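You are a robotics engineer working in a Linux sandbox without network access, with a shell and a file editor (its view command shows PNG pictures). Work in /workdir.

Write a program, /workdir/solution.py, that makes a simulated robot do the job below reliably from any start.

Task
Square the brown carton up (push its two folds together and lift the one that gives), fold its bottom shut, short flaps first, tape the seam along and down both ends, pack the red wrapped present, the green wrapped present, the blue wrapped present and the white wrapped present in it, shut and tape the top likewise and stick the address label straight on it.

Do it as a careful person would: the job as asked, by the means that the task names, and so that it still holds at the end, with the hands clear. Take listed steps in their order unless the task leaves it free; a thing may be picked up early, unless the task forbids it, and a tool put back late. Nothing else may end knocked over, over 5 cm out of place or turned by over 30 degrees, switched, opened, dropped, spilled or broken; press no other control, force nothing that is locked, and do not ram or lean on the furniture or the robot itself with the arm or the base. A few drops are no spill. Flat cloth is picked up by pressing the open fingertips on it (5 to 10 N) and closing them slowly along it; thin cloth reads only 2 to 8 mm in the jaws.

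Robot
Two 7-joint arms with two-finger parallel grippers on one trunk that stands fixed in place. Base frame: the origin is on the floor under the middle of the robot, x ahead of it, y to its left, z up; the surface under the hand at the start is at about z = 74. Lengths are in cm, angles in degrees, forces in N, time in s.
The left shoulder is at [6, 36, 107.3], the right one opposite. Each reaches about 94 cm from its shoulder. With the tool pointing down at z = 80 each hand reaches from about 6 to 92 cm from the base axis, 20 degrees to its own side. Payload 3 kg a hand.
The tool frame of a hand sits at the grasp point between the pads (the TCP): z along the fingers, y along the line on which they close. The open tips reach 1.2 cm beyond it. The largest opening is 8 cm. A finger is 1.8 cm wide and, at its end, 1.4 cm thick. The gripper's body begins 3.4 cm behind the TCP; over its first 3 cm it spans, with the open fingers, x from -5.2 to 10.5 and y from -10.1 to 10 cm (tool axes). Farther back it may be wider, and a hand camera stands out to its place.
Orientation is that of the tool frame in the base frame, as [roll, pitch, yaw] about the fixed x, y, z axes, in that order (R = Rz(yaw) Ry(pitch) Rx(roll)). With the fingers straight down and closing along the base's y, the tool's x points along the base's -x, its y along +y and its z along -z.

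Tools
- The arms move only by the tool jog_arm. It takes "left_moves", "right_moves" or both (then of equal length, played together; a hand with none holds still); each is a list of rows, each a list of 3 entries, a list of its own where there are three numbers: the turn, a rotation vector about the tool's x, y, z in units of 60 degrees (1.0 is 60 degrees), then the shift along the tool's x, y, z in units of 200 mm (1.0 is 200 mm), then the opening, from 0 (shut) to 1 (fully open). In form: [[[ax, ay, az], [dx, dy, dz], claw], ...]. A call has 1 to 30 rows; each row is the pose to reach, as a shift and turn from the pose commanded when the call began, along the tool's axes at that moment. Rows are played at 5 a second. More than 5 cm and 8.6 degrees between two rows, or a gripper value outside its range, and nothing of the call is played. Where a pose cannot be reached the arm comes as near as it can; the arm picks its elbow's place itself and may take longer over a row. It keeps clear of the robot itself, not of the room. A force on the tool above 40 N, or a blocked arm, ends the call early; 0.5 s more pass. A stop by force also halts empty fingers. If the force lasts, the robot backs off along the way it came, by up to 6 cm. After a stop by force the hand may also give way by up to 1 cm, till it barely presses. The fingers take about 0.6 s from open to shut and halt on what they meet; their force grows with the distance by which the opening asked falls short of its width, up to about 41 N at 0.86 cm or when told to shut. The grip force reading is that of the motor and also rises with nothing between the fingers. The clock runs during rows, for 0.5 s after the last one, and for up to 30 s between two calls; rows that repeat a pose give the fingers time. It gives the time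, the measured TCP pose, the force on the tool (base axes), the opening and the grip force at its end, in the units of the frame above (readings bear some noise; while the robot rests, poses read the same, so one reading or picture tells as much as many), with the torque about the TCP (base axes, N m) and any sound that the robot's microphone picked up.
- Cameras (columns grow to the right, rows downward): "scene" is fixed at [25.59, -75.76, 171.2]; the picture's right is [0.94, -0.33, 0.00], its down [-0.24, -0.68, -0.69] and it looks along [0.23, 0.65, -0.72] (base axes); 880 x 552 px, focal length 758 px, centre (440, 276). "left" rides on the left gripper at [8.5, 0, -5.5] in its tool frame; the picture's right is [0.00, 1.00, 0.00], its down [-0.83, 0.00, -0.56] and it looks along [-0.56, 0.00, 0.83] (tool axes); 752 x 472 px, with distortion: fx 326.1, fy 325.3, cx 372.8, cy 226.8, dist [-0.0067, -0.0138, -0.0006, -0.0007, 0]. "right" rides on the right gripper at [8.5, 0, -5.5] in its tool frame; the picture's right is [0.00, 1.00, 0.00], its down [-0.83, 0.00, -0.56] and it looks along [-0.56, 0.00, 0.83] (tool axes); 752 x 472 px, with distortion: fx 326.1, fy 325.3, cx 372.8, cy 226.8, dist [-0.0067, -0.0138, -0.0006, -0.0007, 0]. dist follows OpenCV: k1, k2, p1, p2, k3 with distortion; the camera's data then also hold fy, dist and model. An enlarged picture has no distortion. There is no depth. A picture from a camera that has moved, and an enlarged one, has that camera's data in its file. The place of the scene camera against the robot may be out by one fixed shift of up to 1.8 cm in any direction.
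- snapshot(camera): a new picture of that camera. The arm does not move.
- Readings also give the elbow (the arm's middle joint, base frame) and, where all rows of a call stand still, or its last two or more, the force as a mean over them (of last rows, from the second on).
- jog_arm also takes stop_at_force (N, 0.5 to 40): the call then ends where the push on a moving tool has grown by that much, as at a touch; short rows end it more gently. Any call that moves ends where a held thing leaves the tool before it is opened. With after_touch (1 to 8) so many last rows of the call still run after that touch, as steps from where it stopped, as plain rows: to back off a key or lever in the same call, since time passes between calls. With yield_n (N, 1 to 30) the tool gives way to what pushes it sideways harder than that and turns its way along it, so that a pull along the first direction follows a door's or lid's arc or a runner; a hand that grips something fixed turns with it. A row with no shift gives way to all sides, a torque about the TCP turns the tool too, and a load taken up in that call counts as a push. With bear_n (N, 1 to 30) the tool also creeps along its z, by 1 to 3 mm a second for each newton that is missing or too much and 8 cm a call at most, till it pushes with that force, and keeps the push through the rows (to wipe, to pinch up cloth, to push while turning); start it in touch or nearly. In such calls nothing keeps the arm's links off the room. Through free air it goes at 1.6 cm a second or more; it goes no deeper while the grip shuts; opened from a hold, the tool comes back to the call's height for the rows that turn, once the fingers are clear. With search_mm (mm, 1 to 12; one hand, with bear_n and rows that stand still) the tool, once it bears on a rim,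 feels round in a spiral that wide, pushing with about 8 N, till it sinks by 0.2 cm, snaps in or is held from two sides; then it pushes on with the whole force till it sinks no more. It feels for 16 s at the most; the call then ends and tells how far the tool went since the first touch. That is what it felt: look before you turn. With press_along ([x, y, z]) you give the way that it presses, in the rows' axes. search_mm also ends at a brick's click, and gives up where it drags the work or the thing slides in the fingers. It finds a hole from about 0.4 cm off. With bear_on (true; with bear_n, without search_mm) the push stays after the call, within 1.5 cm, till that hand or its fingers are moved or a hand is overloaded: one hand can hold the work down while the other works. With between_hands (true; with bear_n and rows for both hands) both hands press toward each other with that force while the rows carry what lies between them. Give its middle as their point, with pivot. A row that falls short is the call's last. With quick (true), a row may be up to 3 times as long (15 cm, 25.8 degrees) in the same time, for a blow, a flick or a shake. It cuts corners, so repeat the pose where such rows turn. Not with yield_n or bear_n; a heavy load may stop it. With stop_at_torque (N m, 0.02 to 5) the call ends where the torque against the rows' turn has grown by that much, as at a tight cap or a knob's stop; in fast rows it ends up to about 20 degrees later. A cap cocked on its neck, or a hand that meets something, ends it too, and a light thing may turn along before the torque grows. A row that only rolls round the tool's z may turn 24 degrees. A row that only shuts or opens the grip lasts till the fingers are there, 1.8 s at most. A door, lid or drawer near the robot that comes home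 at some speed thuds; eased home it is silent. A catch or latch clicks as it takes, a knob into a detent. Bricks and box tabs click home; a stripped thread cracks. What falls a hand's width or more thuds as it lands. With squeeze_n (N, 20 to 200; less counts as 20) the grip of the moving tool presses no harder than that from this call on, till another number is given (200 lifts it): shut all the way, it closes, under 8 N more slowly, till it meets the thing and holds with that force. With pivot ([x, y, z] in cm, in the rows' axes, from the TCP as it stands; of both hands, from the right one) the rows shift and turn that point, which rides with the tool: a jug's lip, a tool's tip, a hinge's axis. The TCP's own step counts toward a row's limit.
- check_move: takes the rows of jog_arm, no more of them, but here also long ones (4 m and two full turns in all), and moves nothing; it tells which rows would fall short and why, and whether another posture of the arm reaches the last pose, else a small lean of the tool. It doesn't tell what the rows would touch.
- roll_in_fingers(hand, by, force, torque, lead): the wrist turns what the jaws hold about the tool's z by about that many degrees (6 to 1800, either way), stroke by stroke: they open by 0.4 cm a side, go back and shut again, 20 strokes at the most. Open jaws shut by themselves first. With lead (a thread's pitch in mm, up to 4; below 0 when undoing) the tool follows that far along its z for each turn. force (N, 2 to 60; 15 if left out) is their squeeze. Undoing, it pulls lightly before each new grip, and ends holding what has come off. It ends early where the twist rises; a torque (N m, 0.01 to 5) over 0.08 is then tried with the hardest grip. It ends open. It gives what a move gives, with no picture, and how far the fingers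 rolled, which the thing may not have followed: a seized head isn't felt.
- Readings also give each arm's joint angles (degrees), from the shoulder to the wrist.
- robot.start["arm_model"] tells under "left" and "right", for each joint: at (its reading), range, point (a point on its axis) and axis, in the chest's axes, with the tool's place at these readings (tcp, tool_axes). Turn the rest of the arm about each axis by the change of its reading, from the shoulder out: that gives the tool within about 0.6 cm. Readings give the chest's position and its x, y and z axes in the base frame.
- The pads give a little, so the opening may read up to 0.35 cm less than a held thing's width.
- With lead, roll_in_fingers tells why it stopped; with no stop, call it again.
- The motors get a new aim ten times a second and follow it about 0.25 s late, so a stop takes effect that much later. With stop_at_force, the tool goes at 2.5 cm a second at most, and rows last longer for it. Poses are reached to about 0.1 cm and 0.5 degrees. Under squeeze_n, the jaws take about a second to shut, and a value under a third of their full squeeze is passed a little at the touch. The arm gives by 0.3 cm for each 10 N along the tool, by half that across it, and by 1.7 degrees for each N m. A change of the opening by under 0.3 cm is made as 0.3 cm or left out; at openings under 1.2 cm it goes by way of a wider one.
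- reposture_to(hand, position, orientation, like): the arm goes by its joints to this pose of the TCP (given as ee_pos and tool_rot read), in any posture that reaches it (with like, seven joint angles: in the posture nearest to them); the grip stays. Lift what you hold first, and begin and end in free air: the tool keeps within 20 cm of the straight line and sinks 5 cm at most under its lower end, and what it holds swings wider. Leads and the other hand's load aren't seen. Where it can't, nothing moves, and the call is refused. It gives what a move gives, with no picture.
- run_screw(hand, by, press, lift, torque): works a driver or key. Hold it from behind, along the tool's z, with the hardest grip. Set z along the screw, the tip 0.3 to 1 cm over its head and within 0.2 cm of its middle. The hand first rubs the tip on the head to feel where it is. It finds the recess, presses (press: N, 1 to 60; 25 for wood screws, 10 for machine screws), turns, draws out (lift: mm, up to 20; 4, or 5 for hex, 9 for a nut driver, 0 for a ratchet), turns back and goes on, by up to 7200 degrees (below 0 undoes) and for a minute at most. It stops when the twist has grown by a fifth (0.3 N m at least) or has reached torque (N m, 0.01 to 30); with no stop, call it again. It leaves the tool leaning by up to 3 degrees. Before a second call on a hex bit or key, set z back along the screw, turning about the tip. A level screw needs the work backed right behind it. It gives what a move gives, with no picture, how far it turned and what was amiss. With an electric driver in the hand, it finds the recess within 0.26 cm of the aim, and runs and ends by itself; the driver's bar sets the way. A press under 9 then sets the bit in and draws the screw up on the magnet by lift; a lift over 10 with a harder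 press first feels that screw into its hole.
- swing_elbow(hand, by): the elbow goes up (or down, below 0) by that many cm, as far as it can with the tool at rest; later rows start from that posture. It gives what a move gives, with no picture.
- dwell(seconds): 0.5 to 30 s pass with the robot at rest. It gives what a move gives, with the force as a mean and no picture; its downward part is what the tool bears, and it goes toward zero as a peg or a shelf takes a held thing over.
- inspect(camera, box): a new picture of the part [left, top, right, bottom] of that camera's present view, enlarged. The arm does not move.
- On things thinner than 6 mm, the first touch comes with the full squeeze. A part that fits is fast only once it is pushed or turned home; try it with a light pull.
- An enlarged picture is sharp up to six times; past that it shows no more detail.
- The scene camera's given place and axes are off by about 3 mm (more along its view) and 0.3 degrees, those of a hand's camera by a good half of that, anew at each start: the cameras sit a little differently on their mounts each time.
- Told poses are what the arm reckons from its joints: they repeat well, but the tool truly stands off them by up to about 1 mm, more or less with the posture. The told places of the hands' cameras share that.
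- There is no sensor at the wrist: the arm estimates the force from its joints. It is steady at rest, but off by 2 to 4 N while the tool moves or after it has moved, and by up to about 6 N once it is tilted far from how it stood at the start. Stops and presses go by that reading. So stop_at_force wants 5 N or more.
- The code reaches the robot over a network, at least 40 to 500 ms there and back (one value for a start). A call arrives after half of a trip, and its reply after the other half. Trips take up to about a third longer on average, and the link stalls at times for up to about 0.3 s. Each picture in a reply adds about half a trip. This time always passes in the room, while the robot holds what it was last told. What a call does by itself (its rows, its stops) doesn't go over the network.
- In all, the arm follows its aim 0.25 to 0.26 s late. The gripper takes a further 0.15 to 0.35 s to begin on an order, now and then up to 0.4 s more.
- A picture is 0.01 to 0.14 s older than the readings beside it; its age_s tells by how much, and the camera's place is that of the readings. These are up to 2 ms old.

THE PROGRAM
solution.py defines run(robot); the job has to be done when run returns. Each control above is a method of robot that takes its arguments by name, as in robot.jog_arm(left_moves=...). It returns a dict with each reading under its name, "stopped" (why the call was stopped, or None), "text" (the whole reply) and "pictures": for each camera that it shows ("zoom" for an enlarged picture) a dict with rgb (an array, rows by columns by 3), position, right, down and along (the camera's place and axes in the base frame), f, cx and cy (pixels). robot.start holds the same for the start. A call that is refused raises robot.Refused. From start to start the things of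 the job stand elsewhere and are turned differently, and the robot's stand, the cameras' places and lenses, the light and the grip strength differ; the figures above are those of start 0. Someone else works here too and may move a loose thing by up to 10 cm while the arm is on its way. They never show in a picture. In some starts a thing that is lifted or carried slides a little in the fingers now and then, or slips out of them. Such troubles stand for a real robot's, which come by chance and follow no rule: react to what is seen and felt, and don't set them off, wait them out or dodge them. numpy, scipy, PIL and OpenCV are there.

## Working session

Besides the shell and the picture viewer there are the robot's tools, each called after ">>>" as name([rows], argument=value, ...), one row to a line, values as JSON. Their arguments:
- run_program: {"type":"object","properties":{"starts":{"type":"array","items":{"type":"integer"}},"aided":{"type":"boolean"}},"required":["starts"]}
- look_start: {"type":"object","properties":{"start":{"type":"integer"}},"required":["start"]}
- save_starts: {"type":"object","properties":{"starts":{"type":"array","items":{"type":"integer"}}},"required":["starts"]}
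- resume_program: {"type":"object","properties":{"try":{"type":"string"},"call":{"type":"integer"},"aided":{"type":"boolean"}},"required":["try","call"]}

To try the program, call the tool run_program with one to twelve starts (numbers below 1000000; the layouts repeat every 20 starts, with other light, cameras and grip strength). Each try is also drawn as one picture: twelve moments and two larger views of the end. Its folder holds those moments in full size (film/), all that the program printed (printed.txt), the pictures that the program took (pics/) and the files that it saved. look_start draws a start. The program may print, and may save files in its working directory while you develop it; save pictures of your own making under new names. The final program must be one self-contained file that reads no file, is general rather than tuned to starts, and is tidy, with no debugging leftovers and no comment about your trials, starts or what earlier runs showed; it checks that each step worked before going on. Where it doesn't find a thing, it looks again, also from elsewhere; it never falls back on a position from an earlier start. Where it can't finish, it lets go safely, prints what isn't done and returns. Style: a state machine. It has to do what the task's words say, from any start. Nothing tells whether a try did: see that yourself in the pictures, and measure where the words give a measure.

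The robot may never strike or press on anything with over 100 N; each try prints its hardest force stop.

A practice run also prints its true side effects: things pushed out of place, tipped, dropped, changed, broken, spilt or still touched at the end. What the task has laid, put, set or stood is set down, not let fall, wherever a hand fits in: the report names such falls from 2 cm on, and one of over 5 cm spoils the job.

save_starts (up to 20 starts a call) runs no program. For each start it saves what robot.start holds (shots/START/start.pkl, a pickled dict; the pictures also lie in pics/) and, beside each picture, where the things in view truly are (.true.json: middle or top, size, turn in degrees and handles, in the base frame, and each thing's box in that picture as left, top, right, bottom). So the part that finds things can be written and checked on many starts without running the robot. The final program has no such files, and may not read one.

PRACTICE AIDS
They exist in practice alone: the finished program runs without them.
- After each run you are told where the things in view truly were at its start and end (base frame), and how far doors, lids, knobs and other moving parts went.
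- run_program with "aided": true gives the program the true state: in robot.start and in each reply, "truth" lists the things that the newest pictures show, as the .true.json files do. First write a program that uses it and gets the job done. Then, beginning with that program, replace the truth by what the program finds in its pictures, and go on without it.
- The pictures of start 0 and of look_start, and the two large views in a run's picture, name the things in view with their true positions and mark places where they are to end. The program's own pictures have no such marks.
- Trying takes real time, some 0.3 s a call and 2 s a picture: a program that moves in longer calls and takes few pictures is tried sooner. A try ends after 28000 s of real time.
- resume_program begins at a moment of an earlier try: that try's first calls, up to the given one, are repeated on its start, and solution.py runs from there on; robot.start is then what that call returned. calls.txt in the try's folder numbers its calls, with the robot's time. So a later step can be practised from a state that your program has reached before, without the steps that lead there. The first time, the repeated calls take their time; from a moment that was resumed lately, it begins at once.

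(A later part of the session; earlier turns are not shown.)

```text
truly, at the start (base frame, cm): brown carton middle [51.5, -1.0, 74.2], turned -90.0 degrees; wrapped present middle [41.5, 24.4, 76.5], turned 91.0 degrees; brown carton inside top [47.0, -1.0, 81.8], turned -90.0 degrees; wrapped present middle [41.9, 34.4, 76.7], turned 84.0 degrees; wrapped present middle [49.9, 24.2, 76.2], turned 86.0 degrees; wrapped present middle [50.3, 34.2, 76.4], turned 93.0 degrees; address label middle [65.4, 24.5, 81.5], turned -90.0 degrees; brown carton back top flap middle [60.4, -16.0, 75.1], turned to 0.0 degrees (shut 90.0, open 0.0); present board middle [45.9, 29.3, 74.4], turned 88.0 degrees; brown carton right top flap middle [60.0, -19.5, 74.4], turned to -0.0 degrees (shut 90.0, open 0.0); label feeder middle [68.0, 24.5, 77.7], turned -90.0 degrees; carton leaflet middle [84.5, -3.5, 87.3], turned -90.0 degrees; brown carton back wall middle [51.5, -16.0, 75.1], turned to 178.0 degrees (shut 90.0, open 0.0); brown carton front top flap middle [60.4, -1.0, 74.2], turned to 0.0 degrees (shut 90.0, open 0.0); brown carton right wall middle [51.5, -19.5, 74.4], turned to 2.0 degrees (shut 90.0, open 0.0); brown carton left top flap middle [60.0, 2.5, 74.8], turned to 0.0 degrees (shut 90.0, open 0.0)
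truly, at the end (base frame, cm): brown carton middle [51.4, 1.5, 79.2], turned 20.0 degrees; wrapped present middle [55.4, -8.9, 76.0], turned 110.0 degrees; brown carton inside top [54.0, -5.7, 74.8], turned 20.0 degrees; wrapped present middle [53.2, -2.1, 76.3], turned 110.0 degrees; wrapped present middle [49.9, 24.2, 76.2], turned 86.0 degrees; wrapped present middle [50.3, 34.2, 76.4], turned 93.0 degrees; address label middle [65.4, 24.5, 81.5], turned -90.0 degrees; present board middle [45.9, 29.3, 74.4], turned 88.0 degrees; brown carton front top flap middle [50.2, 4.7, 85.9], turned to -64.6 degrees (shut 90.0, open 0.0); label feeder middle [68.0, 24.5, 77.7], turned -90.0 degrees; brown carton right top flap middle [64.8, -1.8, 87.7], turned to 1.2 degrees (shut 90.0, open 0.0); brown carton back top flap middle [58.4, -16.0, 86.0], turned to -64.0 degrees (shut 90.0, open 0.0); brown carton left top flap middle [43.8, -9.5, 87.7], turned to -0.5 degrees (shut 90.0, open 0.0); brown carton front bottom flap middle [52.7, -2.1, 74.2], turned to 90.0 degrees (shut 90.0, open 0.0); brown carton right wall middle [64.8, -1.8, 79.2], turned to 87.4 degrees (shut 90.0, open 0.0); red tape gun middle [53.5, -37.9, 76.9], turned 10.0 degrees
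truly, parts that move: brown carton back top flap turns from 90 (shut) to 0 (open) degrees: 0 at the start, -124.6 to 1.1 on the way, -64 at the end; brown carton right top flap turns from 90 (shut) to 0 (open) degrees: -0 at the start, -0 to 1.2 on the way, 1.2 at the end; brown carton back wall turns from 90 (shut) to 0 (open) degrees: 178 at the start, 45.2 to 178 on the way, 92.6 at the end; brown carton front top flap turns from 90 (shut) to 0 (open) degrees: 0 at the start, -125.6 to 1.2 on the way, -64.6 at the end; brown carton right wall turns from 90 (shut) to 0 (open) degrees: 2 at the start, 2 to 134.8 on the way, 87.4 at the end; brown carton left top flap turns from 90 (shut) to 0 (open) degrees: 0 at the start, -0.5 to 0 on the way, -0.5 at the end; brown carton left wall turns from 90 (shut) to 0 (open) degrees: 2 at the start, 2 to 134.8 on the way, 87.4 at the end; brown carton back bottom flap turns from 90 (shut) to 0 (open) degrees: 0 at the start, -19 to 90.3 on the way, 90 at the end
pack: the hand met the blue present too early
pack: the hand met the blue present too early
pack: the hand met the blue present too early

start 119: the program ran to its end; ended at 730 s after 357 calls; force stops 0; side effects: none; picture: runs/061_start119/film.png
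truly, at the start (base frame, cm): brown carton middle [54.8, -0.8, 74.2], turned -91.0 degrees; wrapped present middle [42.2, 24.0, 76.5], turned 131.0 degrees; brown carton inside top [50.3, -0.7, 81.8], turned -91.0 degrees; wrapped present middle [36.0, 31.9, 76.7], turned 124.0 degrees; wrapped present middle [48.8, 29.2, 76.2], turned 126.0 degrees; wrapped present middle [42.7, 37.1, 76.4], turned 133.0 degrees; address label middle [67.4, 21.2, 81.5], turned -101.0 degrees; present board middle [42.4, 30.5, 74.4], turned 128.0 degrees; brown carton front bottom flap middle [45.9, -0.6, 74.2], turned to 0.0 degrees (shut 90.0, open 0.0); brown carton back bottom flap middle [45.5, -15.6, 75.1], turned to 0.0 degrees (shut 90.0, open 0.0); brown carton left bottom flap middle [46.4, 2.9, 74.8], turned to 0.0 degrees (shut 90.0, open 0.0); brown carton back wall middle [54.4, -15.8, 75.1], turned to 178.0 degrees (shut 90.0, open 0.0); brown carton left wall middle [54.8, 2.7, 74.8], turned to 2.0 degrees (shut 90.0, open 0.0); label feeder middle [69.9, 20.7, 77.7], turned -101.0 degrees; brown carton right bottom flap middle [45.9, -19.1, 74.4], turned to -0.0 degrees (shut 90.0, open 0.0); brown carton right wall middle [54.3, -19.3, 74.4], turned to 2.0 degrees (shut 90.0, open 0.0)
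truly, at the end (base frame, cm): brown carton middle [43.1, -14.0, 79.2], turned 25.0 degrees; address label middle [44.9, -17.5, 84.5], turned -64.0 degrees; brown carton front top flap middle [44.7, -17.5, 84.3], turned to 90.1 degrees (shut 90.0, open 0.0); brown carton right top flap middle [53.4, -17.9, 83.9], turned to 89.8 degrees (shut 90.0, open 0.0); brown carton left top flap middle [39.9, -23.8, 83.9], turned to 89.8 degrees (shut 90.0, open 0.0); brown carton back top flap middle [48.5, -24.2, 84.3], turned to 90.0 degrees (shut 90.0, open 0.0); brown carton right wall middle [56.8, -16.1, 79.2], turned to 87.4 degrees (shut 90.0, open 0.0); present board middle [42.4, 30.5, 74.4], turned 128.0 degrees; brown carton left wall middle [36.5, -25.6, 79.2], turned to 87.4 degrees (shut 90.0, open 0.0); brown carton back wall middle [50.1, -27.7, 79.2], turned to 92.6 degrees (shut 90.0, open 0.0)
truly, parts that move: brown carton front bottom flap turns from 90 (shut) to 0 (open) degrees: 0 at the start, -4.4 to 90.3 on the way, 90 at the end; brown carton back bottom flap turns from 90 (shut) to 0 (open) degrees: 0 at the start, -15.7 to 90.3 on the way, 90 at the end; brown carton left bottom flap turns from 90 (shut) to 0 (open) degrees: 0 at the start, 0 to 121.2 on the way, 89.7 at the end; brown carton back wall turns from 90 (shut) to 0 (open) degrees: 178 at the start, 45 to 178 on the way, 92.6 at the end; brown carton left wall turns from 90 (shut) to 0 (open) degrees: 2 at the start, 2 to 135 on the way, 87.4 at the end; brown carton right bottom flap turns from 90 (shut) to 0 (open) degrees: -0 at the start, -0 to 119.8 on the way, 89.7 at the end; brown carton right wall turns from 90 (shut) to 0 (open) degrees: 2 at the start, 2 to 135 on the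 way, 87.4 at the end; brown carton back top flap turns from 90 (shut) to 0 (open) degrees: 0 at the start, -124.5 to 90.3 on the way, 90 at the end
All done.

start 120: the program ran to its end; ended at 687 s after 342 calls; force stops 0; side effects: none; picture: runs/061_start120/film.png
truly, at the start (base frame, cm): wrapped present middle [56.3, 33.1, 76.5], turned -129.0 degrees; brown carton inside top [61.7, 1.0, 81.8], turned -173.0 degrees; wrapped present middle [49.6, 25.7, 76.7], turned -136.0 degrees; wrapped present middle [50.0, 38.7, 76.2], turned -134.0 degrees; wrapped present middle [43.3, 31.3, 76.4], turned -127.0 degrees; address label middle [70.4, 24.5, 81.5], turned -90.0 degrees; present board middle [49.8, 32.2, 74.4], turned -132.0 degrees; brown carton back wall middle [47.4, -5.3, 75.1], turned to 178.0 degrees (shut 90.0, open 0.0); brown carton right wall middle [43.9, -5.8, 74.4], turned to 2.0 degrees (shut 90.0, open 0.0); brown carton back bottom flap middle [46.3, 3.5, 75.1], turned to 0.0 degrees (shut 90.0, open 0.0); brown carton right bottom flap middle [42.8, 2.7, 74.4], turned to -0.0 degrees (shut 90.0, open 0.0); brown carton right top flap middle [45.0, -14.2, 74.4], turned to -0.0 degrees (shut 90.0, open 0.0); brown carton back top flap middle [48.6, -14.1, 75.1], turned to 0.0 degrees (shut 90.0, open 0.0); label feeder middle [73.0, 24.5, 77.7], turned -90.0 degrees; brown carton front bottom flap middle [61.1, 5.4, 74.2], turned to 0.0 degrees (shut 90.0, open 0.0); brown carton left bottom flap middle [64.7, 5.5, 74.8], turned to 0.0 degrees (shut 90.0, open 0.0)
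truly, at the end (base frame, cm): brown carton middle [50.0, -0.7, 79.2], turned 19.0 degrees; wrapped present middle [54.4, -11.0, 76.0], turned -70.0 degrees; wrapped present middle [52.1, -4.5, 76.2], turned -160.0 degrees; wrapped present middle [54.5, -11.2, 79.1], turned -70.0 degrees; wrapped present middle [52.2, -4.5, 79.7], turned -71.0 degrees; address label middle [70.4, 24.5, 81.5], turned -90.0 degrees; brown carton front top flap middle [50.8, -3.0, 87.3], turned to 39.1 degrees (shut 90.0, open 0.0); brown carton right top flap middle [59.9, -5.6, 84.0], turned to 88.5 degrees (shut 90.0, open 0.0); brown carton back top flap middle [54.9, -12.7, 87.2], turned to 39.8 degrees (shut 90.0, open 0.0); brown carton right wall middle [63.4, -4.2, 79.2], turned to 87.4 degrees (shut 90.0, open 0.0); brown carton left top flap middle [45.9, -10.2, 84.0], turned to 88.5 degrees (shut 90.0, open 0.0); brown carton back wall middle [55.7, -15.0, 79.2], turned to 92.6 degrees (shut 90.0, open 0.0); brown carton right bottom flap middle [59.9, -5.6, 74.5], turned to 89.7 degrees (shut 90.0, open 0.0); brown carton front bottom flap middle [51.3, -4.4, 74.2], turned to 90.0 degrees (shut 90.0, open 0.0); brown carton left wall middle [42.3, -11.6, 79.2], turned to 87.4 degrees (shut 90.0, open 0.0); label feeder middle [73.0, 24.5, 77.7], turned -90.0 degrees
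truly, parts that move: brown carton back wall turns from 90 (shut) to 0 (open) degrees: 178 at the start, 45.2 to 178 on the way, 92.6 at the end; brown carton right wall turns from 90 (shut) to 0 (open) degrees: 2 at the start, 2 to 134.8 on the way, 87.4 at the end; brown carton back bottom flap turns from 90 (shut) to 0 (open) degrees: 0 at the start, -13.8 to 90.3 on the way, 90 at the end; brown carton right bottom flap turns from 90 (shut) to 0 (open) degrees: -0 at the start, -0 to 116.3 on the way, 89.7 at the end; brown carton right top flap turns from 90 (shut) to 0 (open) degrees: -0 at the start, -0 to 103 on the way, 88.5 at the end; brown carton back top flap turns from 90 (shut) to 0 (open) degrees: 0 at the start, -124.8 to 90.3 on the way, 39.8 at the end; brown carton front bottom flap turns from 90 (shut) to 0 (open) degrees: 0 at the start, -2.9 to 90.3 on the way, 90 at the end; brown carton left bottom flap turns from 90 (shut) to 0 (open) degrees: 0 at the start, 0 to 121.2 on the way, 89.7 at the end
pack: stopped in row 2 (left hand): the held thing left the tool
tape: stopped in row 14 (right hand): the held thing left the tool
fetch_gun: the tape gun was not found

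start 121: the program ran to its end; ended at 805 s after 363 calls; force stops 0; side effects: none; picture: runs/061_start121/film.png
truly, at the start (base frame, cm): brown carton middle [53.0, -2.3, 74.2], turned -99.0 degrees; wrapped present middle [45.2, 17.6, 76.5], turned 143.0 degrees; brown carton inside top [48.6, -1.6, 81.8], turned -99.0 degrees; wrapped present middle [37.6, 24.0, 76.7], turned 136.0 degrees; wrapped present middle [50.6, 24.0, 76.2], turned 138.0 degrees; wrapped present middle [43.0, 30.4, 76.4], turned 145.0 degrees; address label middle [64.3, 25.5, 81.5], turned -106.0 degrees; brown carton back top flap middle [59.4, -18.5, 75.1], turned to 0.0 degrees (shut 90.0, open 0.0); brown carton right top flap middle [58.4, -22.0, 74.4], turned to -0.0 degrees (shut 90.0, open 0.0); brown carton back wall middle [50.6, -17.1, 75.1], turned to 178.0 degrees (shut 90.0, open 0.0); carton leaflet middle [82.0, -5.8, 87.3], turned -89.0 degrees; label feeder middle [66.8, 24.8, 77.7], turned -106.0 degrees; brown carton front top flap middle [61.8, -3.8, 74.2], turned to 0.0 degrees (shut 90.0, open 0.0); brown carton right wall middle [50.0, -20.6, 74.4], turned to 2.0 degrees (shut 90.0, open 0.0); present board middle [44.1, 24.0, 74.4], turned 140.0 degrees; brown carton left top flap middle [62.0, -0.2, 74.8], turned to 0.0 degrees (shut 90.0, open 0.0)
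truly, at the end (base frame, cm): brown carton middle [44.6, -9.0, 79.2], turned 27.0 degrees; address label middle [64.3, 25.5, 81.5], turned -106.0 degrees; brown carton right top flap middle [55.0, -12.6, 83.9], turned to 90.0 degrees (shut 90.0, open 0.0); brown carton left top flap middle [41.6, -18.9, 83.9], turned to 90.0 degrees (shut 90.0, open 0.0); brown carton back top flap middle [50.3, -19.1, 84.3], turned to 90.3 degrees (shut 90.0, open 0.0); brown carton front top flap middle [46.3, -12.5, 84.3], turned to 90.3 degrees (shut 90.0, open 0.0); brown carton right wall middle [58.3, -10.7, 79.2], turned to 87.4 degrees (shut 90.0, open 0.0); carton leaflet middle [82.0, -5.8, 87.3], turned -89.0 degrees; brown carton left wall middle [38.3, -20.8, 79.2], turned to 87.4 degrees (shut 90.0, open 0.0); label feeder middle [66.8, 24.8, 77.7], turned -106.0 degrees; brown carton back wall middle [52.0, -22.5, 79.2], turned to 92.6 degrees (shut 90.0, open 0.0); red tape gun middle [53.6, -29.2, 82.0], turned -40.0 degrees
truly, parts that move: brown carton back top flap turns from 90 (shut) to 0 (open) degrees: 0 at the start, -124.3 to 90.3 on the way, 90.3 at the end; brown carton right top flap turns from 90 (shut) to 0 (open) degrees: -0 at the start, -0 to 118.5 on the way, 90 at the end; brown carton back wall turns from 90 (shut) to 0 (open) degrees: 178 at the start, 45.2 to 178 on the way, 92.6 at the end; brown carton front top flap turns from 90 (shut) to 0 (open) degrees: 0 at the start, -126.1 to 90.3 on the way, 90.3 at the end; brown carton right wall turns from 90 (shut) to 0 (open) degrees: 2 at the start, 2 to 134.8 on the way, 87.4 at the end; brown carton left top flap turns from 90 (shut) to 0 (open) degrees: 0 at the start, 0 to 120.7 on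 the way, 90 at the end; brown carton left wall turns from 90 (shut) to 0 (open) degrees: 2 at the start, 2 to 134.8 on the way, 87.4 at the end; brown carton back bottom flap turns from 90 (shut) to 0 (open) degrees: 0 at the start, -10.3 to 90.3 on the way, 90 at the end
pack: left hand out of reach, approached as far as the arm can
check_taped: stopped in row 7 (right hand): the held thing left the tool
fetch_gun: the tape gun was not found

start 122: the program ran to its end; ended at 272 s after 134 calls; force stops 0; side effects: none; picture: runs/061_start122/film.png
truly, at the start (base frame, cm): brown carton middle [52.7, -1.7, 74.2], turned -85.0 degrees; wrapped present middle [42.3, 19.1, 76.5], turned 93.0 degrees; brown carton inside top [48.3, -2.1, 81.8], turned -85.0 degrees; wrapped present middle [42.3, 29.1, 76.7], turned 86.0 degrees; wrapped present middle [50.7, 19.1, 76.2], turned 88.0 degrees; wrapped present middle [50.7, 29.1, 76.4], turned 95.0 degrees; address label middle [73.4, 28.8, 81.5], turned -113.0 degrees; present board middle [46.5, 24.1, 74.4], turned 90.0 degrees; brown carton back top flap middle [62.9, -15.9, 75.1], turned to 0.0 degrees (shut 90.0, open 0.0); brown carton back wall middle [54.1, -16.7, 75.1], turned to 178.0 degrees (shut 90.0, open 0.0); brown carton right top flap middle [62.8, -19.4, 74.4], turned to -0.0 degrees (shut 90.0, open 0.0); brown carton right wall middle [54.4, -20.2, 74.4], turned to 2.0 degrees (shut 90.0, open 0.0); brown carton front top flap middle [61.6, -0.9, 74.2], turned to 0.0 degrees (shut 90.0, open 0.0); brown carton left top flap middle [60.9, 2.5, 74.8], turned to 0.0 degrees (shut 90.0, open 0.0); brown carton back bottom flap middle [45.2, -17.4, 75.1], turned to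 0.0 degrees (shut 90.0, open 0.0); brown carton left wall middle [52.4, 1.8, 74.8], turned to 2.0 degrees (shut 90.0, open 0.0)
truly, at the end (base frame, cm): brown carton middle [50.3, 5.9, 86.6], turned -175.0 degrees; wrapped present middle [42.3, 19.1, 76.5], turned 93.0 degrees; brown carton inside top [51.0, -1.7, 91.1], turned -175.0 degrees; wrapped present middle [42.3, 29.1, 76.7], turned 86.0 degrees; wrapped present middle [50.7, 19.1, 76.2], turned 88.0 degrees; wrapped present middle [50.7, 29.1, 76.4], turned 95.0 degrees; address label middle [73.4, 28.8, 81.5], turned -113.0 degrees; brown carton left bottom flap middle [58.0, -1.0, 91.3], turned to 89.7 degrees (shut 90.0, open 0.0); brown carton front bottom flap middle [50.7, 2.1, 91.7], turned to 90.0 degrees (shut 90.0, open 0.0); brown carton back bottom flap middle [50.6, -5.6, 91.7], turned to 90.0 degrees (shut 90.0, open 0.0); brown carton left wall middle [61.8, -0.8, 86.6], turned to 87.5 degrees (shut 90.0, open 0.0); brown carton right bottom flap middle [43.3, -2.5, 91.3], turned to 89.7 degrees (shut 90.0, open 0.0); brown carton back wall middle [51.0, -9.4, 86.6], turned to 92.5 degrees (shut 90.0, open 0.0); brown carton right wall middle [39.5, -2.7, 86.6], turned to 87.5 degrees (shut 90.0, open 0.0); brown carton left top flap middle [61.8, -0.9, 78.2], turned to 0.1 degrees (shut 90.0, open 0.0); brown carton back top flap middle [50.9, -9.3, 77.8], turned to 1.7 degrees (shut 90.0, open 0.0)
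truly, parts that move: brown carton back top flap turns from 90 (shut) to 0 (open) degrees: 0 at the start, 0 to 2.7 on the way, 1.7 at the end; brown carton back wall turns from 90 (shut) to 0 (open) degrees: 178 at the start, 45.1 to 178 on the way, 92.5 at the end; brown carton right top flap turns from 90 (shut) to 0 (open) degrees: -0 at the start, -0 to 0.1 on the way, 0.1 at the end; brown carton right wall turns from 90 (shut) to 0 (open) degrees: 2 at the start, 2 to 134.9 on the way, 87.5 at the end; brown carton front top flap turns from 90 (shut) to 0 (open) degrees: 0 at the start, -1.7 to 1.1 on the way, -0.8 at the end; brown carton left top flap turns from 90 (shut) to 0 (open) degrees: 0 at the start, 0 to 0.1 on the way, 0.1 at the end; brown carton back bottom flap turns from 90 (shut) to 0 (open) degrees: 0 at the start, -10.3 to 90.3 on the way, 90 at the end; brown carton left wall turns from 90 (shut) to 0 (open) degrees: 2 at the start, 2 to 134.9 on the way, 87.5 at the end
tape: the roller is caught
tape: stopped in row 5 (right hand): the held thing left the tool
fetch_gun: the tape gun was not found

start 123: the program ran to its end; ended at 662 s after 329 calls; force stops 0; side effects: none; picture: runs/061_start123/film.png
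truly, at the start (base frame, cm): brown carton middle [68.6, 6.0, 74.2], turned -87.0 degrees; wrapped present middle [55.0, 27.5, 76.5], turned 93.0 degrees; brown carton inside top [64.2, 5.8, 81.8], turned -87.0 degrees; wrapped present middle [55.1, 37.5, 76.7], turned 86.0 degrees; wrapped present middle [63.4, 27.4, 76.2], turned 88.0 degrees; wrapped present middle [63.5, 37.4, 76.4], turned 95.0 degrees; address label middle [83.7, 26.4, 81.5], turned -79.0 degrees; brown carton back bottom flap middle [60.4, -9.4, 75.1], turned to 0.0 degrees (shut 90.0, open 0.0); present board middle [59.3, 32.4, 74.4], turned 90.0 degrees; brown carton right bottom flap middle [61.0, -12.9, 74.4], turned to -0.0 degrees (shut 90.0, open 0.0); brown carton front bottom flap middle [59.7, 5.6, 74.2], turned to 0.0 degrees (shut 90.0, open 0.0); brown carton left bottom flap middle [60.0, 9.1, 74.8], turned to 0.0 degrees (shut 90.0, open 0.0); brown carton back wall middle [69.3, -9.0, 75.1], turned to 178.0 degrees (shut 90.0, open 0.0); brown carton right wall middle [69.5, -12.5, 74.4], turned to 2.0 degrees (shut 90.0, open 0.0); brown carton left wall middle [68.5, 9.5, 74.8], turned to 2.0 degrees (shut 90.0, open 0.0); brown carton back top flap middle [78.2, -8.5, 75.1], turned to 0.0 degrees (shut 90.0, open 0.0)
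truly, at the end (base frame, cm): brown carton middle [59.3, 5.7, 79.2], turned -1.0 degrees; wrapped present middle [59.7, -5.6, 76.0], turned 89.0 degrees; wrapped present middle [59.7, -5.6, 79.1], turned 90.0 degrees; wrapped present middle [59.6, 1.5, 79.7], turned 89.0 degrees; address label middle [83.7, 26.4, 81.5], turned -79.0 degrees; brown carton front top flap middle [59.2, 3.2, 87.2], turned to 40.6 degrees (shut 90.0, open 0.0); brown carton back top flap middle [59.8, -7.3, 87.3], turned to 38.8 degrees (shut 90.0, open 0.0); brown carton left top flap middle [52.1, -1.8, 84.0], turned to 88.5 degrees (shut 90.0, open 0.0); brown carton right top flap middle [66.9, -2.2, 84.0], turned to 88.4 degrees (shut 90.0, open 0.0); brown carton left wall middle [48.3, -1.9, 79.2], turned to 87.5 degrees (shut 90.0, open 0.0); brown carton back wall middle [59.8, -9.7, 79.2], turned to 92.5 degrees (shut 90.0, open 0.0); brown carton right bottom flap middle [66.9, -2.2, 74.5], turned to 89.7 degrees (shut 90.0, open 0.0); brown carton back bottom flap middle [59.8, -5.8, 74.2], turned to 90.0 degrees (shut 90.0, open 0.0)
truly, parts that move: brown carton back bottom flap turns from 90 (shut) to 0 (open) degrees: 0 at the start, -10.4 to 90.3 on the way, 90 at the end; brown carton right bottom flap turns from 90 (shut) to 0 (open) degrees: -0 at the start, -0 to 120.4 on the way, 89.7 at the end; brown carton front bottom flap turns from 90 (shut) to 0 (open) degrees: 0 at the start, -2.9 to 90.3 on the way, 90 at the end; brown carton left bottom flap turns from 90 (shut) to 0 (open) degrees: 0 at the start, 0 to 118.6 on the way, 89.7 at the end; brown carton back wall turns from 90 (shut) to 0 (open) degrees: 178 at the start, 45 to 178 on the way, 92.5 at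 the end; brown carton right wall turns from 90 (shut) to 0 (open) degrees: 2 at the start, 2 to 135 on the way, 87.5 at the end; brown carton left wall turns from 90 (shut) to 0 (open) degrees: 2 at the start, 2 to 135 on the way, 87.5 at the end; brown carton back top flap turns from 90 (shut) to 0 (open) degrees: 0 at the start, -127.1 to 90.3 on the way, 38.8 at the end
take_gun: stopped in row 6 (right hand): the held thing left the tool
tape: stopped in row 13 (right hand): the held thing left the tool
fetch_gun: the tape gun was not found

start 124: the program ran to its end; ended at 734 s after 345 calls; force stops 1, the hardest at 40 N; side effects: none; picture: runs/061_start124/film.png
truly, at the start (base frame, cm): brown carton middle [57.1, -10.7, 74.2], turned -75.0 degrees; wrapped present middle [45.0, 24.7, 76.5], turned -9.0 degrees; brown carton inside top [52.8, -11.8, 81.8], turned -75.0 degrees; wrapped present middle [54.8, 22.6, 76.7], turned -16.0 degrees; wrapped present middle [43.3, 16.4, 76.2], turned -14.0 degrees; wrapped present middle [53.1, 14.4, 76.4], turned -7.0 degrees; address label middle [73.9, 22.5, 81.5], turned -91.0 degrees; brown carton back bottom flap middle [52.4, -27.4, 75.1], turned to 0.0 degrees (shut 90.0, open 0.0); brown carton front bottom flap middle [48.5, -12.9, 74.2], turned to 0.0 degrees (shut 90.0, open 0.0); brown carton left bottom flap middle [48.0, -9.4, 74.8], turned to 0.0 degrees (shut 90.0, open 0.0); brown carton back wall middle [60.9, -25.1, 75.1], turned to 178.0 degrees (shut 90.0, open 0.0); present board middle [49.1, 19.5, 74.4], turned -12.0 degrees; brown carton left wall middle [56.2, -7.3, 74.8], turned to 2.0 degrees (shut 90.0, open 0.0); brown carton back top flap middle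 [69.5, -22.9, 75.1], turned to 0.0 degrees (shut 90.0, open 0.0); brown carton front top flap middle [65.7, -8.4, 74.2], turned to 0.0 degrees (shut 90.0, open 0.0); brown carton left top flap middle [64.4, -5.1, 74.8], turned to 0.0 degrees (shut 90.0, open 0.0)
truly, at the end (base frame, cm): brown carton middle [52.7, -7.0, 79.2], turned 16.0 degrees; wrapped present middle [56.5, -17.8, 79.1], turned -73.0 degrees; address label middle [73.9, 22.5, 81.5], turned -91.0 degrees; brown carton front top flap middle [53.7, -10.7, 84.3], turned to 90.1 degrees (shut 90.0, open 0.0); brown carton right top flap middle [62.2, -12.5, 83.9], turned to 89.9 degrees (shut 90.0, open 0.0); brown carton back top flap middle [56.4, -18.0, 84.3], turned to 90.2 degrees (shut 90.0, open 0.0); brown carton left top flap middle [48.0, -16.2, 83.9], turned to 89.9 degrees (shut 90.0, open 0.0); brown carton right wall middle [65.9, -11.4, 79.2], turned to 87.4 degrees (shut 90.0, open 0.0); red tape gun middle [52.8, -58.4, 76.9], turned 45.0 degrees; brown carton back wall middle [57.5, -21.7, 79.2], turned to 92.6 degrees (shut 90.0, open 0.0); brown carton left wall middle [44.3, -17.4, 79.2], turned to 87.4 degrees (shut 90.0, open 0.0); brown carton back bottom flap middle [56.4, -18.0, 74.2], turned to 90.0 degrees (shut 90.0, open 0.0); carton leaflet middle [90.8, -13.5, 87.3], turned -89.0 degrees; present board middle [49.1, 19.5, 74.4], turned -12.0 degrees; label feeder middle [76.5, 22.5, 77.7], turned -91.0 degrees
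truly, parts that move: brown carton back bottom flap turns from 90 (shut) to 0 (open) degrees: 0 at the start, -10.9 to 90.3 on the way, 90 at the end; brown carton front bottom flap turns from 90 (shut) to 0 (open) degrees: 0 at the start, -4.8 to 90.3 on the way, 90 at the end; brown carton left bottom flap turns from 90 (shut) to 0 (open) degrees: 0 at the start, 0 to 98 on the way, 89.7 at the end; brown carton back wall turns from 90 (shut) to 0 (open) degrees: 178 at the start, 45 to 178 on the way, 92.6 at the end; brown carton left wall turns from 90 (shut) to 0 (open) degrees: 2 at the start, 2 to 135 on the way, 87.4 at the end; brown carton back top flap turns from 90 (shut) to 0 (open) degrees: 0 at the start, -125.1 to 90.3 on the way, 90.2 at the end; brown carton front top flap turns from 90 (shut) to 0 (open) degrees: 0 at the start, -125.9 to 90.3 on the way, 90.1 at the end; brown carton left top flap turns from 90 (shut) to 0 (open) degrees: 0 at the start, 0 to 120.2 on the way, 89.9 at the end
square: stopped in row 14 (left hand): the force on the tool passed its limit at 40 N (the readings are from after the stop)
square: the carton did not open
check_taped: stopped in row 5 (right hand): the held thing left the tool

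start 125: the program ran to its end; ended at 82 s after 41 calls; force stops 0; side effects: none; picture: runs/061_start125/film.png
truly, at the start (base frame, cm): brown carton middle [52.6, -7.0, 74.2], turned -71.0 degrees; wrapped present middle [53.8, 29.3, 76.5], turned -63.0 degrees; brown carton inside top [48.4, -8.5, 81.8], turned -71.0 degrees; wrapped present middle [57.9, 20.2, 76.7], turned -70.0 degrees; wrapped present middle [46.1, 25.9, 76.2], turned -68.0 degrees; wrapped present middle [50.2, 16.7, 76.4], turned -61.0 degrees; address label middle [71.0, 25.5, 81.5], turned -76.0 degrees; brown carton front bottom flap middle [44.2, -9.9, 74.2], turned to 0.0 degrees (shut 90.0, open 0.0); brown carton left bottom flap middle [43.4, -6.5, 74.8], turned to 0.0 degrees (shut 90.0, open 0.0); brown carton left wall middle [51.5, -3.7, 74.8], turned to 2.0 degrees (shut 90.0, open 0.0); brown carton back wall middle [57.5, -21.2, 75.1], turned to 178.0 degrees (shut 90.0, open 0.0); brown carton back bottom flap middle [49.1, -24.1, 75.1], turned to 0.0 degrees (shut 90.0, open 0.0); brown carton front top flap middle [61.0, -4.1, 74.2], turned to 0.0 degrees (shut 90.0, open 0.0); brown carton left top flap middle [59.5, -0.9, 74.8], turned to 0.0 degrees (shut 90.0, open 0.0); present board middle [52.0, 23.0, 74.4], turned -66.0 degrees; brown carton right bottom flap middle [50.7, -27.3, 74.4], turned to -0.0 degrees (shut 90.0, open 0.0)
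truly, at the end (base frame, cm): brown carton middle [48.2, -5.3, 74.2], turned -79.0 degrees; wrapped present middle [53.8, 29.3, 76.5], turned -63.0 degrees; wrapped present middle [57.9, 20.2, 76.7], turned -70.0 degrees; wrapped present middle [46.1, 25.9, 76.2], turned -68.0 degrees; wrapped present middle [50.2, 16.7, 76.4], turned -61.0 degrees; address label middle [71.0, 25.5, 81.5], turned -76.0 degrees; brown carton back bottom flap middle [40.7, -13.3, 88.1], turned to 0.3 degrees (shut 90.0, open 0.0); brown carton right bottom flap middle [42.7, -21.0, 81.0], turned to 0.0 degrees (shut 90.0, open 0.0); brown carton back wall middle [49.5, -11.6, 88.1], turned to 115.5 degrees (shut 90.0, open 0.0); brown carton left bottom flap middle [38.3, 0.8, 81.2], turned to 0.0 degrees (shut 90.0, open 0.0); brown carton front bottom flap middle [39.5, -7.0, 74.2], turned to 0.2 degrees (shut 90.0, open 0.0); brown carton right wall middle [51.0, -19.4, 81.1], turned to 64.5 degrees (shut 90.0, open 0.0); brown carton left wall middle [46.6, 2.5, 81.2], turned to 64.5 degrees (shut 90.0, open 0.0); brown carton back top flap middle [58.2, -9.8, 88.1], turned to 0.1 degrees (shut 90.0, open 0.0); brown carton right top flap middle [59.4, -17.7, 81.1], turned to 0.4 degrees (shut 90.0, open 0.0); brown carton left top flap middle [54.9, 4.2, 81.2], turned to 0.1 degrees (shut 90.0, open 0.0)
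truly, parts that move: brown carton front bottom flap turns from 90 (shut) to 0 (open) degrees: 0 at the start, 0 to 0.2 on the way, 0.2 at the end; brown carton left bottom flap turns from 90 (shut) to 0 (open) degrees: 0 at the start, 0 to 0 on the way, 0 at the end; brown carton left wall turns from 90 (shut) to 0 (open) degrees: 2 at the start, 2 to 134.7 on the way, 64.5 at the end; brown carton back wall turns from 90 (shut) to 0 (open) degrees: 178 at the start, 45.3 to 178 on the way, 115.5 at the end; brown carton back bottom flap turns from 90 (shut) to 0 (open) degrees: 0 at the start, 0 to 0.3 on the way, 0.3 at the end; brown carton front top flap turns from 90 (shut) to 0 (open) degrees: 0 at the start, 0 to 0 on the way, 0 at the end; brown carton left top flap turns from 90 (shut) to 0 (open) degrees: 0 at the start, 0 to 0.1 on the way, 0.1 at the end; brown carton right bottom flap turns from 90 (shut) to 0 (open) degrees: -0 at the start, -0 to -0 on the way, 0 at the end
stand_up: left hand out of reach, approached as far as the arm can
letting go: left hand out of reach, approached as far as the arm can
stand_up: left hand out of reach, approached as far as the arm can
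letting go: left hand out of reach, approached as far as the arm can
stand_up: left hand out of reach, approached as far as the arm can
letting go: left hand out of reach, approached as far as the arm can

start 126: the program ran to its end; ended at 798 s after 361 calls; force stops 1, the hardest at 40 N; side effects: parcel label is still touched; picture: runs/061_start126/film.png
truly, at the start (base frame, cm): brown carton middle [47.6, -9.4, 74.2], turned -63.0 degrees; wrapped present middle [37.7, 16.5, 76.5], turned 97.0 degrees; brown carton inside top [43.7, -11.4, 81.8], turned -63.0 degrees; wrapped present middle [36.9, 26.4, 76.7], turned 90.0 degrees; wrapped present middle [46.1, 17.1, 76.2], turned 92.0 degrees; wrapped present middle [45.3, 27.0, 76.4], turned 99.0 degrees; address label middle [65.1, 25.3, 81.5], turned -78.0 degrees; present board middle [41.5, 21.8, 74.4], turned 94.0 degrees; brown carton back wall middle [54.6, -22.7, 75.1], turned to 178.0 degrees (shut 90.0, open 0.0); label feeder middle [67.7, 25.8, 77.7], turned -78.0 degrees; brown carton left wall middle [46.0, -6.3, 74.8], turned to 2.0 degrees (shut 90.0, open 0.0); brown carton back bottom flap middle [46.7, -26.8, 75.1], turned to 0.0 degrees (shut 90.0, open 0.0); brown carton front bottom flap middle [39.8, -13.5, 74.2], turned to 0.0 degrees (shut 90.0, open 0.0); brown carton back top flap middle [62.4, -18.6, 75.1], turned to 0.0 degrees (shut 90.0, open 0.0); brown carton right wall middle [56.2, -25.8, 74.4], turned to 2.0 degrees (shut 90.0, open 0.0); brown carton left bottom flap middle [38.5, -10.2, 74.8], turned to 0.0 degrees (shut 90.0, open 0.0)
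truly, at the end (base frame, cm): brown carton middle [48.2, -7.5, 79.2], turned 23.0 degrees; address label middle [48.5, -19.3, 92.0], turned -56.0 degrees; brown carton back top flap middle [53.2, -17.9, 84.3], turned to 90.3 degrees (shut 90.0, open 0.0); brown carton left top flap middle [44.6, -17.2, 83.9], turned to 90.0 degrees (shut 90.0, open 0.0); brown carton front top flap middle [49.6, -11.0, 84.3], turned to 90.3 degrees (shut 90.0, open 0.0); brown carton back wall middle [54.7, -21.4, 79.2], turned to 92.6 degrees (shut 90.0, open 0.0); brown carton left wall middle [41.1, -18.8, 79.2], turned to 87.4 degrees (shut 90.0, open 0.0); red tape gun middle [58.0, -45.6, 76.9], turned 25.0 degrees; carton leaflet middle [85.0, -6.3, 87.3], turned -88.0 degrees
truly, parts that move: brown carton back wall turns from 90 (shut) to 0 (open) degrees: 178 at the start, 45.8 to 178 on the way, 92.6 at the end; brown carton left wall turns from 90 (shut) to 0 (open) degrees: 2 at the start, 2 to 134.2 on the way, 87.4 at the end; brown carton back bottom flap turns from 90 (shut) to 0 (open) degrees: 0 at the start, -10.6 to 90.3 on the way, 90 at the end; brown carton front bottom flap turns from 90 (shut) to 0 (open) degrees: 0 at the start, -4.2 to 90.3 on the way, 90 at the end; brown carton back top flap turns from 90 (shut) to 0 (open) degrees: 0 at the start, -125.2 to 90.3 on the way, 90.3 at the end; brown carton right wall turns from 90 (shut) to 0 (open) degrees: 2 at the start, 2 to 134.2 on the way, 87.4 at the end; brown carton left bottom flap turns from 90 (shut) to 0 (open) degrees: 0 at the start, 0 to 123.3 on the way, 89.7 at the end; brown carton right bottom flap turns from 90 (shut) to 0 (open) degrees: -0 at the start, -0 to 117.2 on the way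, 89.7 at the end
take_label: stopped in row 6 (left hand): the force on the tool passed its limit at 40 N (the readings are from after the stop)
take_label: the label was not found
take_label: the label was not found
```

```bash
cd /workdir; for s in 120 121 122 123 124; do echo == $s; grep -v "^ #.*carton \|^>" runs/061_start$s/brief.txt | cut -c1-220 | head -24; done
```

```text
== 120
#27 ['slide_carton:1175'] r[-6,-3,21]
#36 ['slide_carton:1175'] r[-6,-6,20]
#89 gap 2.1 box-f2
 #177 find_present blue NONE true[50.0,38.7,76.2]-134.0 tilt0
#181 ['pack:1539'] stopped in row 2 (left hand): the held thing left the tool; the commanded pose is now the measured one
TROUBLE #181 pack stopped in row 2 (left hand): the held thing left the tool
 #194 find_present green NONE true[49.6,25.7,76.7]-136.0 tilt0
 #194 find_present white NONE true[43.3,31.3,76.4]-127.0 tilt0
 #215 find_present blue NONE true[50.0,38.7,76.2]-134.0 tilt0
#307 gap 2.1 box-f1
#331 ['tape:1394'] stopped in row 14 (right hand): the held thing left the tool; the commanded pose is now the measured one heard:thud
TROUBLE #331 tape stopped in row 14 (right hand): the held thing left the tool
 #336 find_gun  NONE true[67.3,-31.1,76.7]-109.0 tilt176
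 #339 find_gun  NONE true[67.4,-31.1,76.7]-109.0 tilt176
 #342 find_gun  NONE true[67.4,-31.1,76.7]-109.0 tilt176
TROUBLE #342 fetch_gun the tape gun was not found
END #342 t687 real1583 elbow38/59 margin(5, 'lJ6#312') done8
== 121
 #3 find_gun  [55.9,-45.8,25.9] 
#8 ['slide_carton:1175'] r[-8,-5,22]
#17 ['slide_carton:1175'] r[-2,-2,22]
#18 ['slide_carton:1176'] r[6,3,19]
#27 ['square:1192'] l[-6,20,7]
#28 ['square:1193'] l[-4,21,12] r[3,-23,0]
#71 gap 2.1 box-f2
#98 ['tape:1397'] armgap 1.1 j7-fore
 #156 find_present white NONE true[43.0,30.4,76.4]145.0 tilt0
 #159 find_present green NONE true[37.6,24.0,76.7]136.0 tilt0
 #159 find_present blue NONE true[50.6,24.0,76.2]138.0 tilt0
 #159 find_present white [43.0,31.0,145.0] err[0.0,0.6,0.0] z76.4
 #177 find_present blue NONE true[50.6,24.0,76.2]138.0 tilt0
 #180 find_present blue NONE true[50.6,24.0,76.2]138.0 tilt0
 #197 find_present white NONE true[43.0,30.4,76.4]145.0 tilt0
 #200 find_present white [45.4,28.9,143.0] err[2.4,-1.5,-2.0] z76.4
 #217 find_present white NONE true[43.0,30.4,76.4]145.0 tilt0
 #219 find_present white NONE true[43.0,30.4,76.4]145.0 tilt0
 #222 find_present white NONE true[43.0,30.4,76.4]145.0 tilt0
 #222 find_present white NONE true[43.0,30.4,76.4]145.0 tilt0
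 #225 find_present white NONE true[43.0,30.4,76.4]145.0 tilt0
 #225 find_present white NONE true[43.0,30.4,76.4]145.0 tilt0
 #228 find_present white NONE true[43.0,30.4,76.4]145.0 tilt0
#239 gap 0.0 
== 122
 #3 find_gun  [61.0,-35.7,6.4] err[0.3,-0.3,-3.6] z76.9
 #3 find_label  [72.8,28.8,-23.0] err[-0.6,0.0,0.0] z81.5
#19 ['square:1193'] r[-2,-20,-3]
#61 gap 2.1 box-f2
TROUBLE #94 tape the roller is caught
#97 gap 0.1 box-body
#98 gap 0.5 
#123 ['tape:1395'] stopped in row 5 (right hand): the held thing left the tool; the commanded pose is now the measured one heard:thud
TROUBLE #123 tape stopped in row 5 (right hand): the held thing left the tool
 #128 find_gun  NONE true[55.6,-22.1,114.1]89.0 tilt117
 #131 find_gun  NONE true[59.7,-38.9,76.7]-180.0 tilt176
 #134 find_gun  NONE true[59.7,-38.9,76.7]-180.0 tilt176
TROUBLE #134 fetch_gun the tape gun was not found
END #134 t272 real657 elbow37/59 margin(22, 'rJ4#13') done2
== 123
 #3 find_gun  [69.7,-32.3,-5.7] 
 #3 find_present white NONE true[63.5,37.4,76.4]95.0 tilt0
#63 gap 2.1 box-f2
#84 ['take_gun:1339'] stopped in row 6 (right hand): the held thing left the tool; the commanded pose is now the measured one
TROUBLE #84 take_gun stopped in row 6 (right hand): the held thing left the tool
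 #172 find_present green NONE true[55.1,37.5,76.7]86.0 tilt0
 #172 find_present blue NONE true[64.7,30.2,76.2]88.0 tilt0
 #172 find_present white NONE true[63.5,37.4,76.4]95.0 tilt0
 #190 find_present blue NONE true[64.7,30.2,76.2]88.0 tilt0
 #193 find_present green NONE true[55.1,37.5,76.7]86.0 tilt0
 #193 find_present blue NONE true[64.7,30.2,76.2]88.0 tilt0
 #193 find_present white NONE true[63.5,37.4,76.4]95.0 tilt0
 #195 find_present white NONE true[63.5,37.4,76.4]95.0 tilt0
 #198 find_present blue NONE true[64.7,30.2,76.2]88.0 tilt0
 #201 find_present blue NONE true[64.7,30.2,76.2]88.0 tilt0
 #201 find_present white NONE true[63.5,37.4,76.4]95.0 tilt0
 #218 find_present white NONE true[63.5,37.4,76.4]95.0 tilt0
#293 gap 2.1 box-f2
#317 ['tape:1394'] stopped in row 13 (right hand): the held thing left the tool; the commanded pose is now the measured one
TROUBLE #317 tape stopped in row 13 (right hand): the held thing left the tool
 #323 find_gun  NONE true[69.9,-32.4,106.0]-6.0 tilt27
 #326 find_gun  NONE true[69.9,-32.4,106.0]-6.0 tilt27
 #329 find_gun  NONE true[69.9,-32.4,106.0]-6.0 tilt27
TROUBLE #329 fetch_gun the tape gun was not found
== 124
 #3 find_gun  [60.6,-47.7,15.6] 
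#8 ['slide_carton:1175'] r[-7,-2,20]
#17 ['slide_carton:1175'] r[-8,-3,20]
#28 ['square:1193'] stopped in row 14 (left hand): the force on the tool passed its limit at 40 N (the readings are from after the stop); the commande
TROUBLE #28 square stopped in row 14 (left hand): the force on the tool passed its limit at 40 N (the readings are from after the stop)
#45 ['square:1193'] r[-2,-19,0]
#86 gap 2.1 box-f2
#155 ['turn_over:1449'] l[-10,15,9]
 #171 find_present white NONE true[53.1,14.4,76.4]-7.0 tilt0
 #174 find_present green NONE true[54.8,22.6,76.7]-16.0 tilt0
 #174 find_present blue [43.1,16.3,162.0] err[-0.2,-0.1,-4.0] z76.2
 #174 find_present white NONE true[53.1,14.4,76.4]-7.0 tilt0
 #195 find_present blue [43.0,16.5,163.0] err[-0.3,0.1,-3.0] z76.2
 #212 find_present white NONE true[53.1,14.4,76.4]-7.0 tilt0
 #215 find_present blue NONE true[46.6,24.1,76.2]-13.0 tilt0
 #217 find_present white NONE true[53.1,14.4,76.4]-7.0 tilt0
 #223 find_present white NONE true[53.1,14.4,76.4]-7.0 tilt0
#295 gap 2.1 box-f2
#345 ['lay_gun_down:1321', 'put_gun_back:1423'] stopped in row 5 (right hand): the held thing left the tool; the commanded pose is now the measured one
TROUBLE #345 check_taped stopped in row 5 (right hand): the held thing left the tool
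END #345 t734 real1757 elbow36/55 margin(10, 'lJ6#91') done8
```

```bash
cd /workdir; grep -n "^#3[12][0-9] " runs/061_start123/log.txt | sed -n 4,14p | cut -c1-260; echo; grep "^#\(9[0-9]\|10[0-9]\|12[0-9]\) " runs/061_start122/log.txt | cut -c1-230 | sed -n '1,10p;22,26p'; ls runs/061_start123/film runs/061_start123/pics | tail -22 | tr '\n' ' '
```

```text
385:#313 t637  grip_gun:1316 take_gun:1337 | r[66.4,-33.7,76.9] F[2,0,1] o6.0 g0 q[8,40,-6,107,8,42,2]
386:#314 t638  grip_gun:1317 take_gun:1337 | r[66.4,-33.6,76.9] F[2,0,2] o2.2 g21 q[8,40,-6,107,8,42,2]
387:#315 t641  take_gun:1339 | r[66.4,-33.6,87.9] F[1,0,-3] o2.2 g21 q[9,28,-8,108,6,52,4]
388:#316 t643  take_gun:1340 | r[66.3,-33.7,107.9] F[2,0,-5] o2.2 g21 q[9,14,-8,97,3,77,6]
390:#317 t646  tape:1394 roller[8.21,-36.5,7.83]FK[0,2,0]M[-0.28,-0.38,-0.5] | r[66.4,-33.7,110.3] F[0,2,0] o0.0 g15 q[-14,31,-5,90,69,113,42] stopped in row 13 (right hand): the held thing left the tool; the commanded pose is now the measured one
393:#318 t648  let_go:1640 | l[53.2,-1.8,86.4] F[-1,1,8] o6.32 g0 q[27,24,12,122,-34,25,66]
394:#319 t650  let_go:1640 | l[52.2,-1.8,89.7] F[0,0,-1] o6.41 g1 q[26,19,14,124,-30,28,64]
395:#320 t652  let_go:1640 | l[52.1,-1.8,96.3] F[1,0,0] o6.38 g0 q[24,12,17,124,-23,35,57]
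398:#321 t655  overview:1089 <genexpr>:1346 | l[54.4,16.1,117.3] F[0,1,-1] o8.0 g0 q[8,14,12,84,8,111,21] | r[50.8,-26.0,118.5] F[2,1,1] o8.0 g0 q[6,-9,4,109,4,94,10]
399:#322 snapshot left overview:1091 <genexpr>:1346
400:#323 snapshot right overview:1091 <genexpr>:1346

#90 t195  tape:1402 roller[10.6,-0.0,2.48]FK[6,-1,2]M[0.54,-0.93,-0.44] | r[73.6,-1.3,112.7] F[6,-1,2] o2.33 g21 q[20,36,-10,86,107,88,56] heard:rip
#91 t196  roll_on_lid:1387 tape:1403 roller[10.52,-0.06,1.16]FK[4,0,-3]M[0.29,-0.79,-0.48] | r[73.6,-1.3,111.4] F[4,0,-3] o2.44 g21 q[20,37,-10,86,107,89,55] heard:rip
#92 t197  roll_on_lid:1387 tape:1403 roller[10.47,-0.05,0.81]FK[5,0,-4]M[0.25,-0.85,-0.37] | r[73.6,-1.3,111.0] F[5,0,-4] o2.44 g21 q[20,37,-10,87,107,89,55]
#93 t198  roll_on_lid:1387 tape:1403 roller[8.51,-0.06,0.46]FK[5,-1,-3]M[0.27,-0.97,-0.57] | r[71.6,-1.3,110.7] F[5,-1,-3] o2.65 g21 q[22,34,-12,92,108,89,52]
#94 t200  roll_on_lid:1387 tape:1403 roller[4.8,-0.16,0.14]FK[8,-1,-5]M[0.33,-1.24,-0.47] | r[67.7,-1.5,110.4] F[8,-1,-5] o3.15 g21 q[22,28,-11,102,107,89,48]
#95 t201  let_go:1640 | l[54.4,-1.9,93.4] F[-1,-2,-2] o6.4 g0 q[4,21,36,120,-37,36,66] heard:rip
#96 t204  let_go:1640 | l[53.3,-1.7,96.7] F[0,0,0] o6.4 g0 q[2,16,39,121,-32,38,62]
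#97 t205  let_go:1640 | l[53.3,-1.7,103.3] F[2,1,0] o6.4 g0 q[0,9,42,119,-22,45,55]
#98 t210  put_gun_back:1422 let_go:1639 roller[14.97,-36.44,23.38]FK[1,0,-5]M[-0.07,0.34,0.0] | r[57.2,-37.7,115.3] F[1,0,-5] o2.21 g21 q[24,-4,-24,109,-4,83,-10] heard:snap
#99 t212  lay_gun_down:1321 put_gun_back:1423 roller[14.95,-36.57,-2.89]FK[-1,-2,-2]M[-0.14,-0.18,-0.12] | r[57.2,-37.8,88.9] F[-1,-2,-2] o2.21 g21 q[24,15,-25,129,6,45,-16]
#121 t253  take_gun:1340 | r[58.6,-37.3,115.3] F[2,0,-4] o2.21 g21 q[21,-1,-21,106,-2,83,-10]
#122 t257  tape:1394 roller[0.08,-22.66,7.93]FK[2,0,-3]M[0.02,-0.14,-0.3] | r[53.9,-24.3,118.1] F[2,0,-3] o2.21 g22 q[10,-1,-23,131,87,105,50]
#123 t259  tape:1395 roller[0.09,-22.66,-3.54]FK[0,-2,-1]M[0.33,-0.32,-0.62] | r[54.0,-24.3,106.6] F[0,-2,-1] o0.0 g16 q[9,12,-23,132,87,108,36] stopped in row 5 (right hand): the held thing left the tool; the commanded pose is no
#124 t261  let_go:1640 | l[43.3,-2.7,97.2] F[0,0,0] o4.89 g0 q[-11,5,59,133,-27,38,73]
#125 t263  let_go:1640 | l[43.3,-2.7,103.7] F[2,1,-2] o4.89 g0 q[-10,-7,58,131,-9,44,58]
332_right.json 332_right.png 350_left.json 350_left.png 351_right.json 351_right.png 355_right.json 355_right.png 357_right.json 357_right.png 370_left.json 370_left.png 371_right.json 371_right.png 373_left.json 373_left.png 374_right.json 374_right.png 376_left.json 376_left.png 377_right.json 377_right.png 
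```

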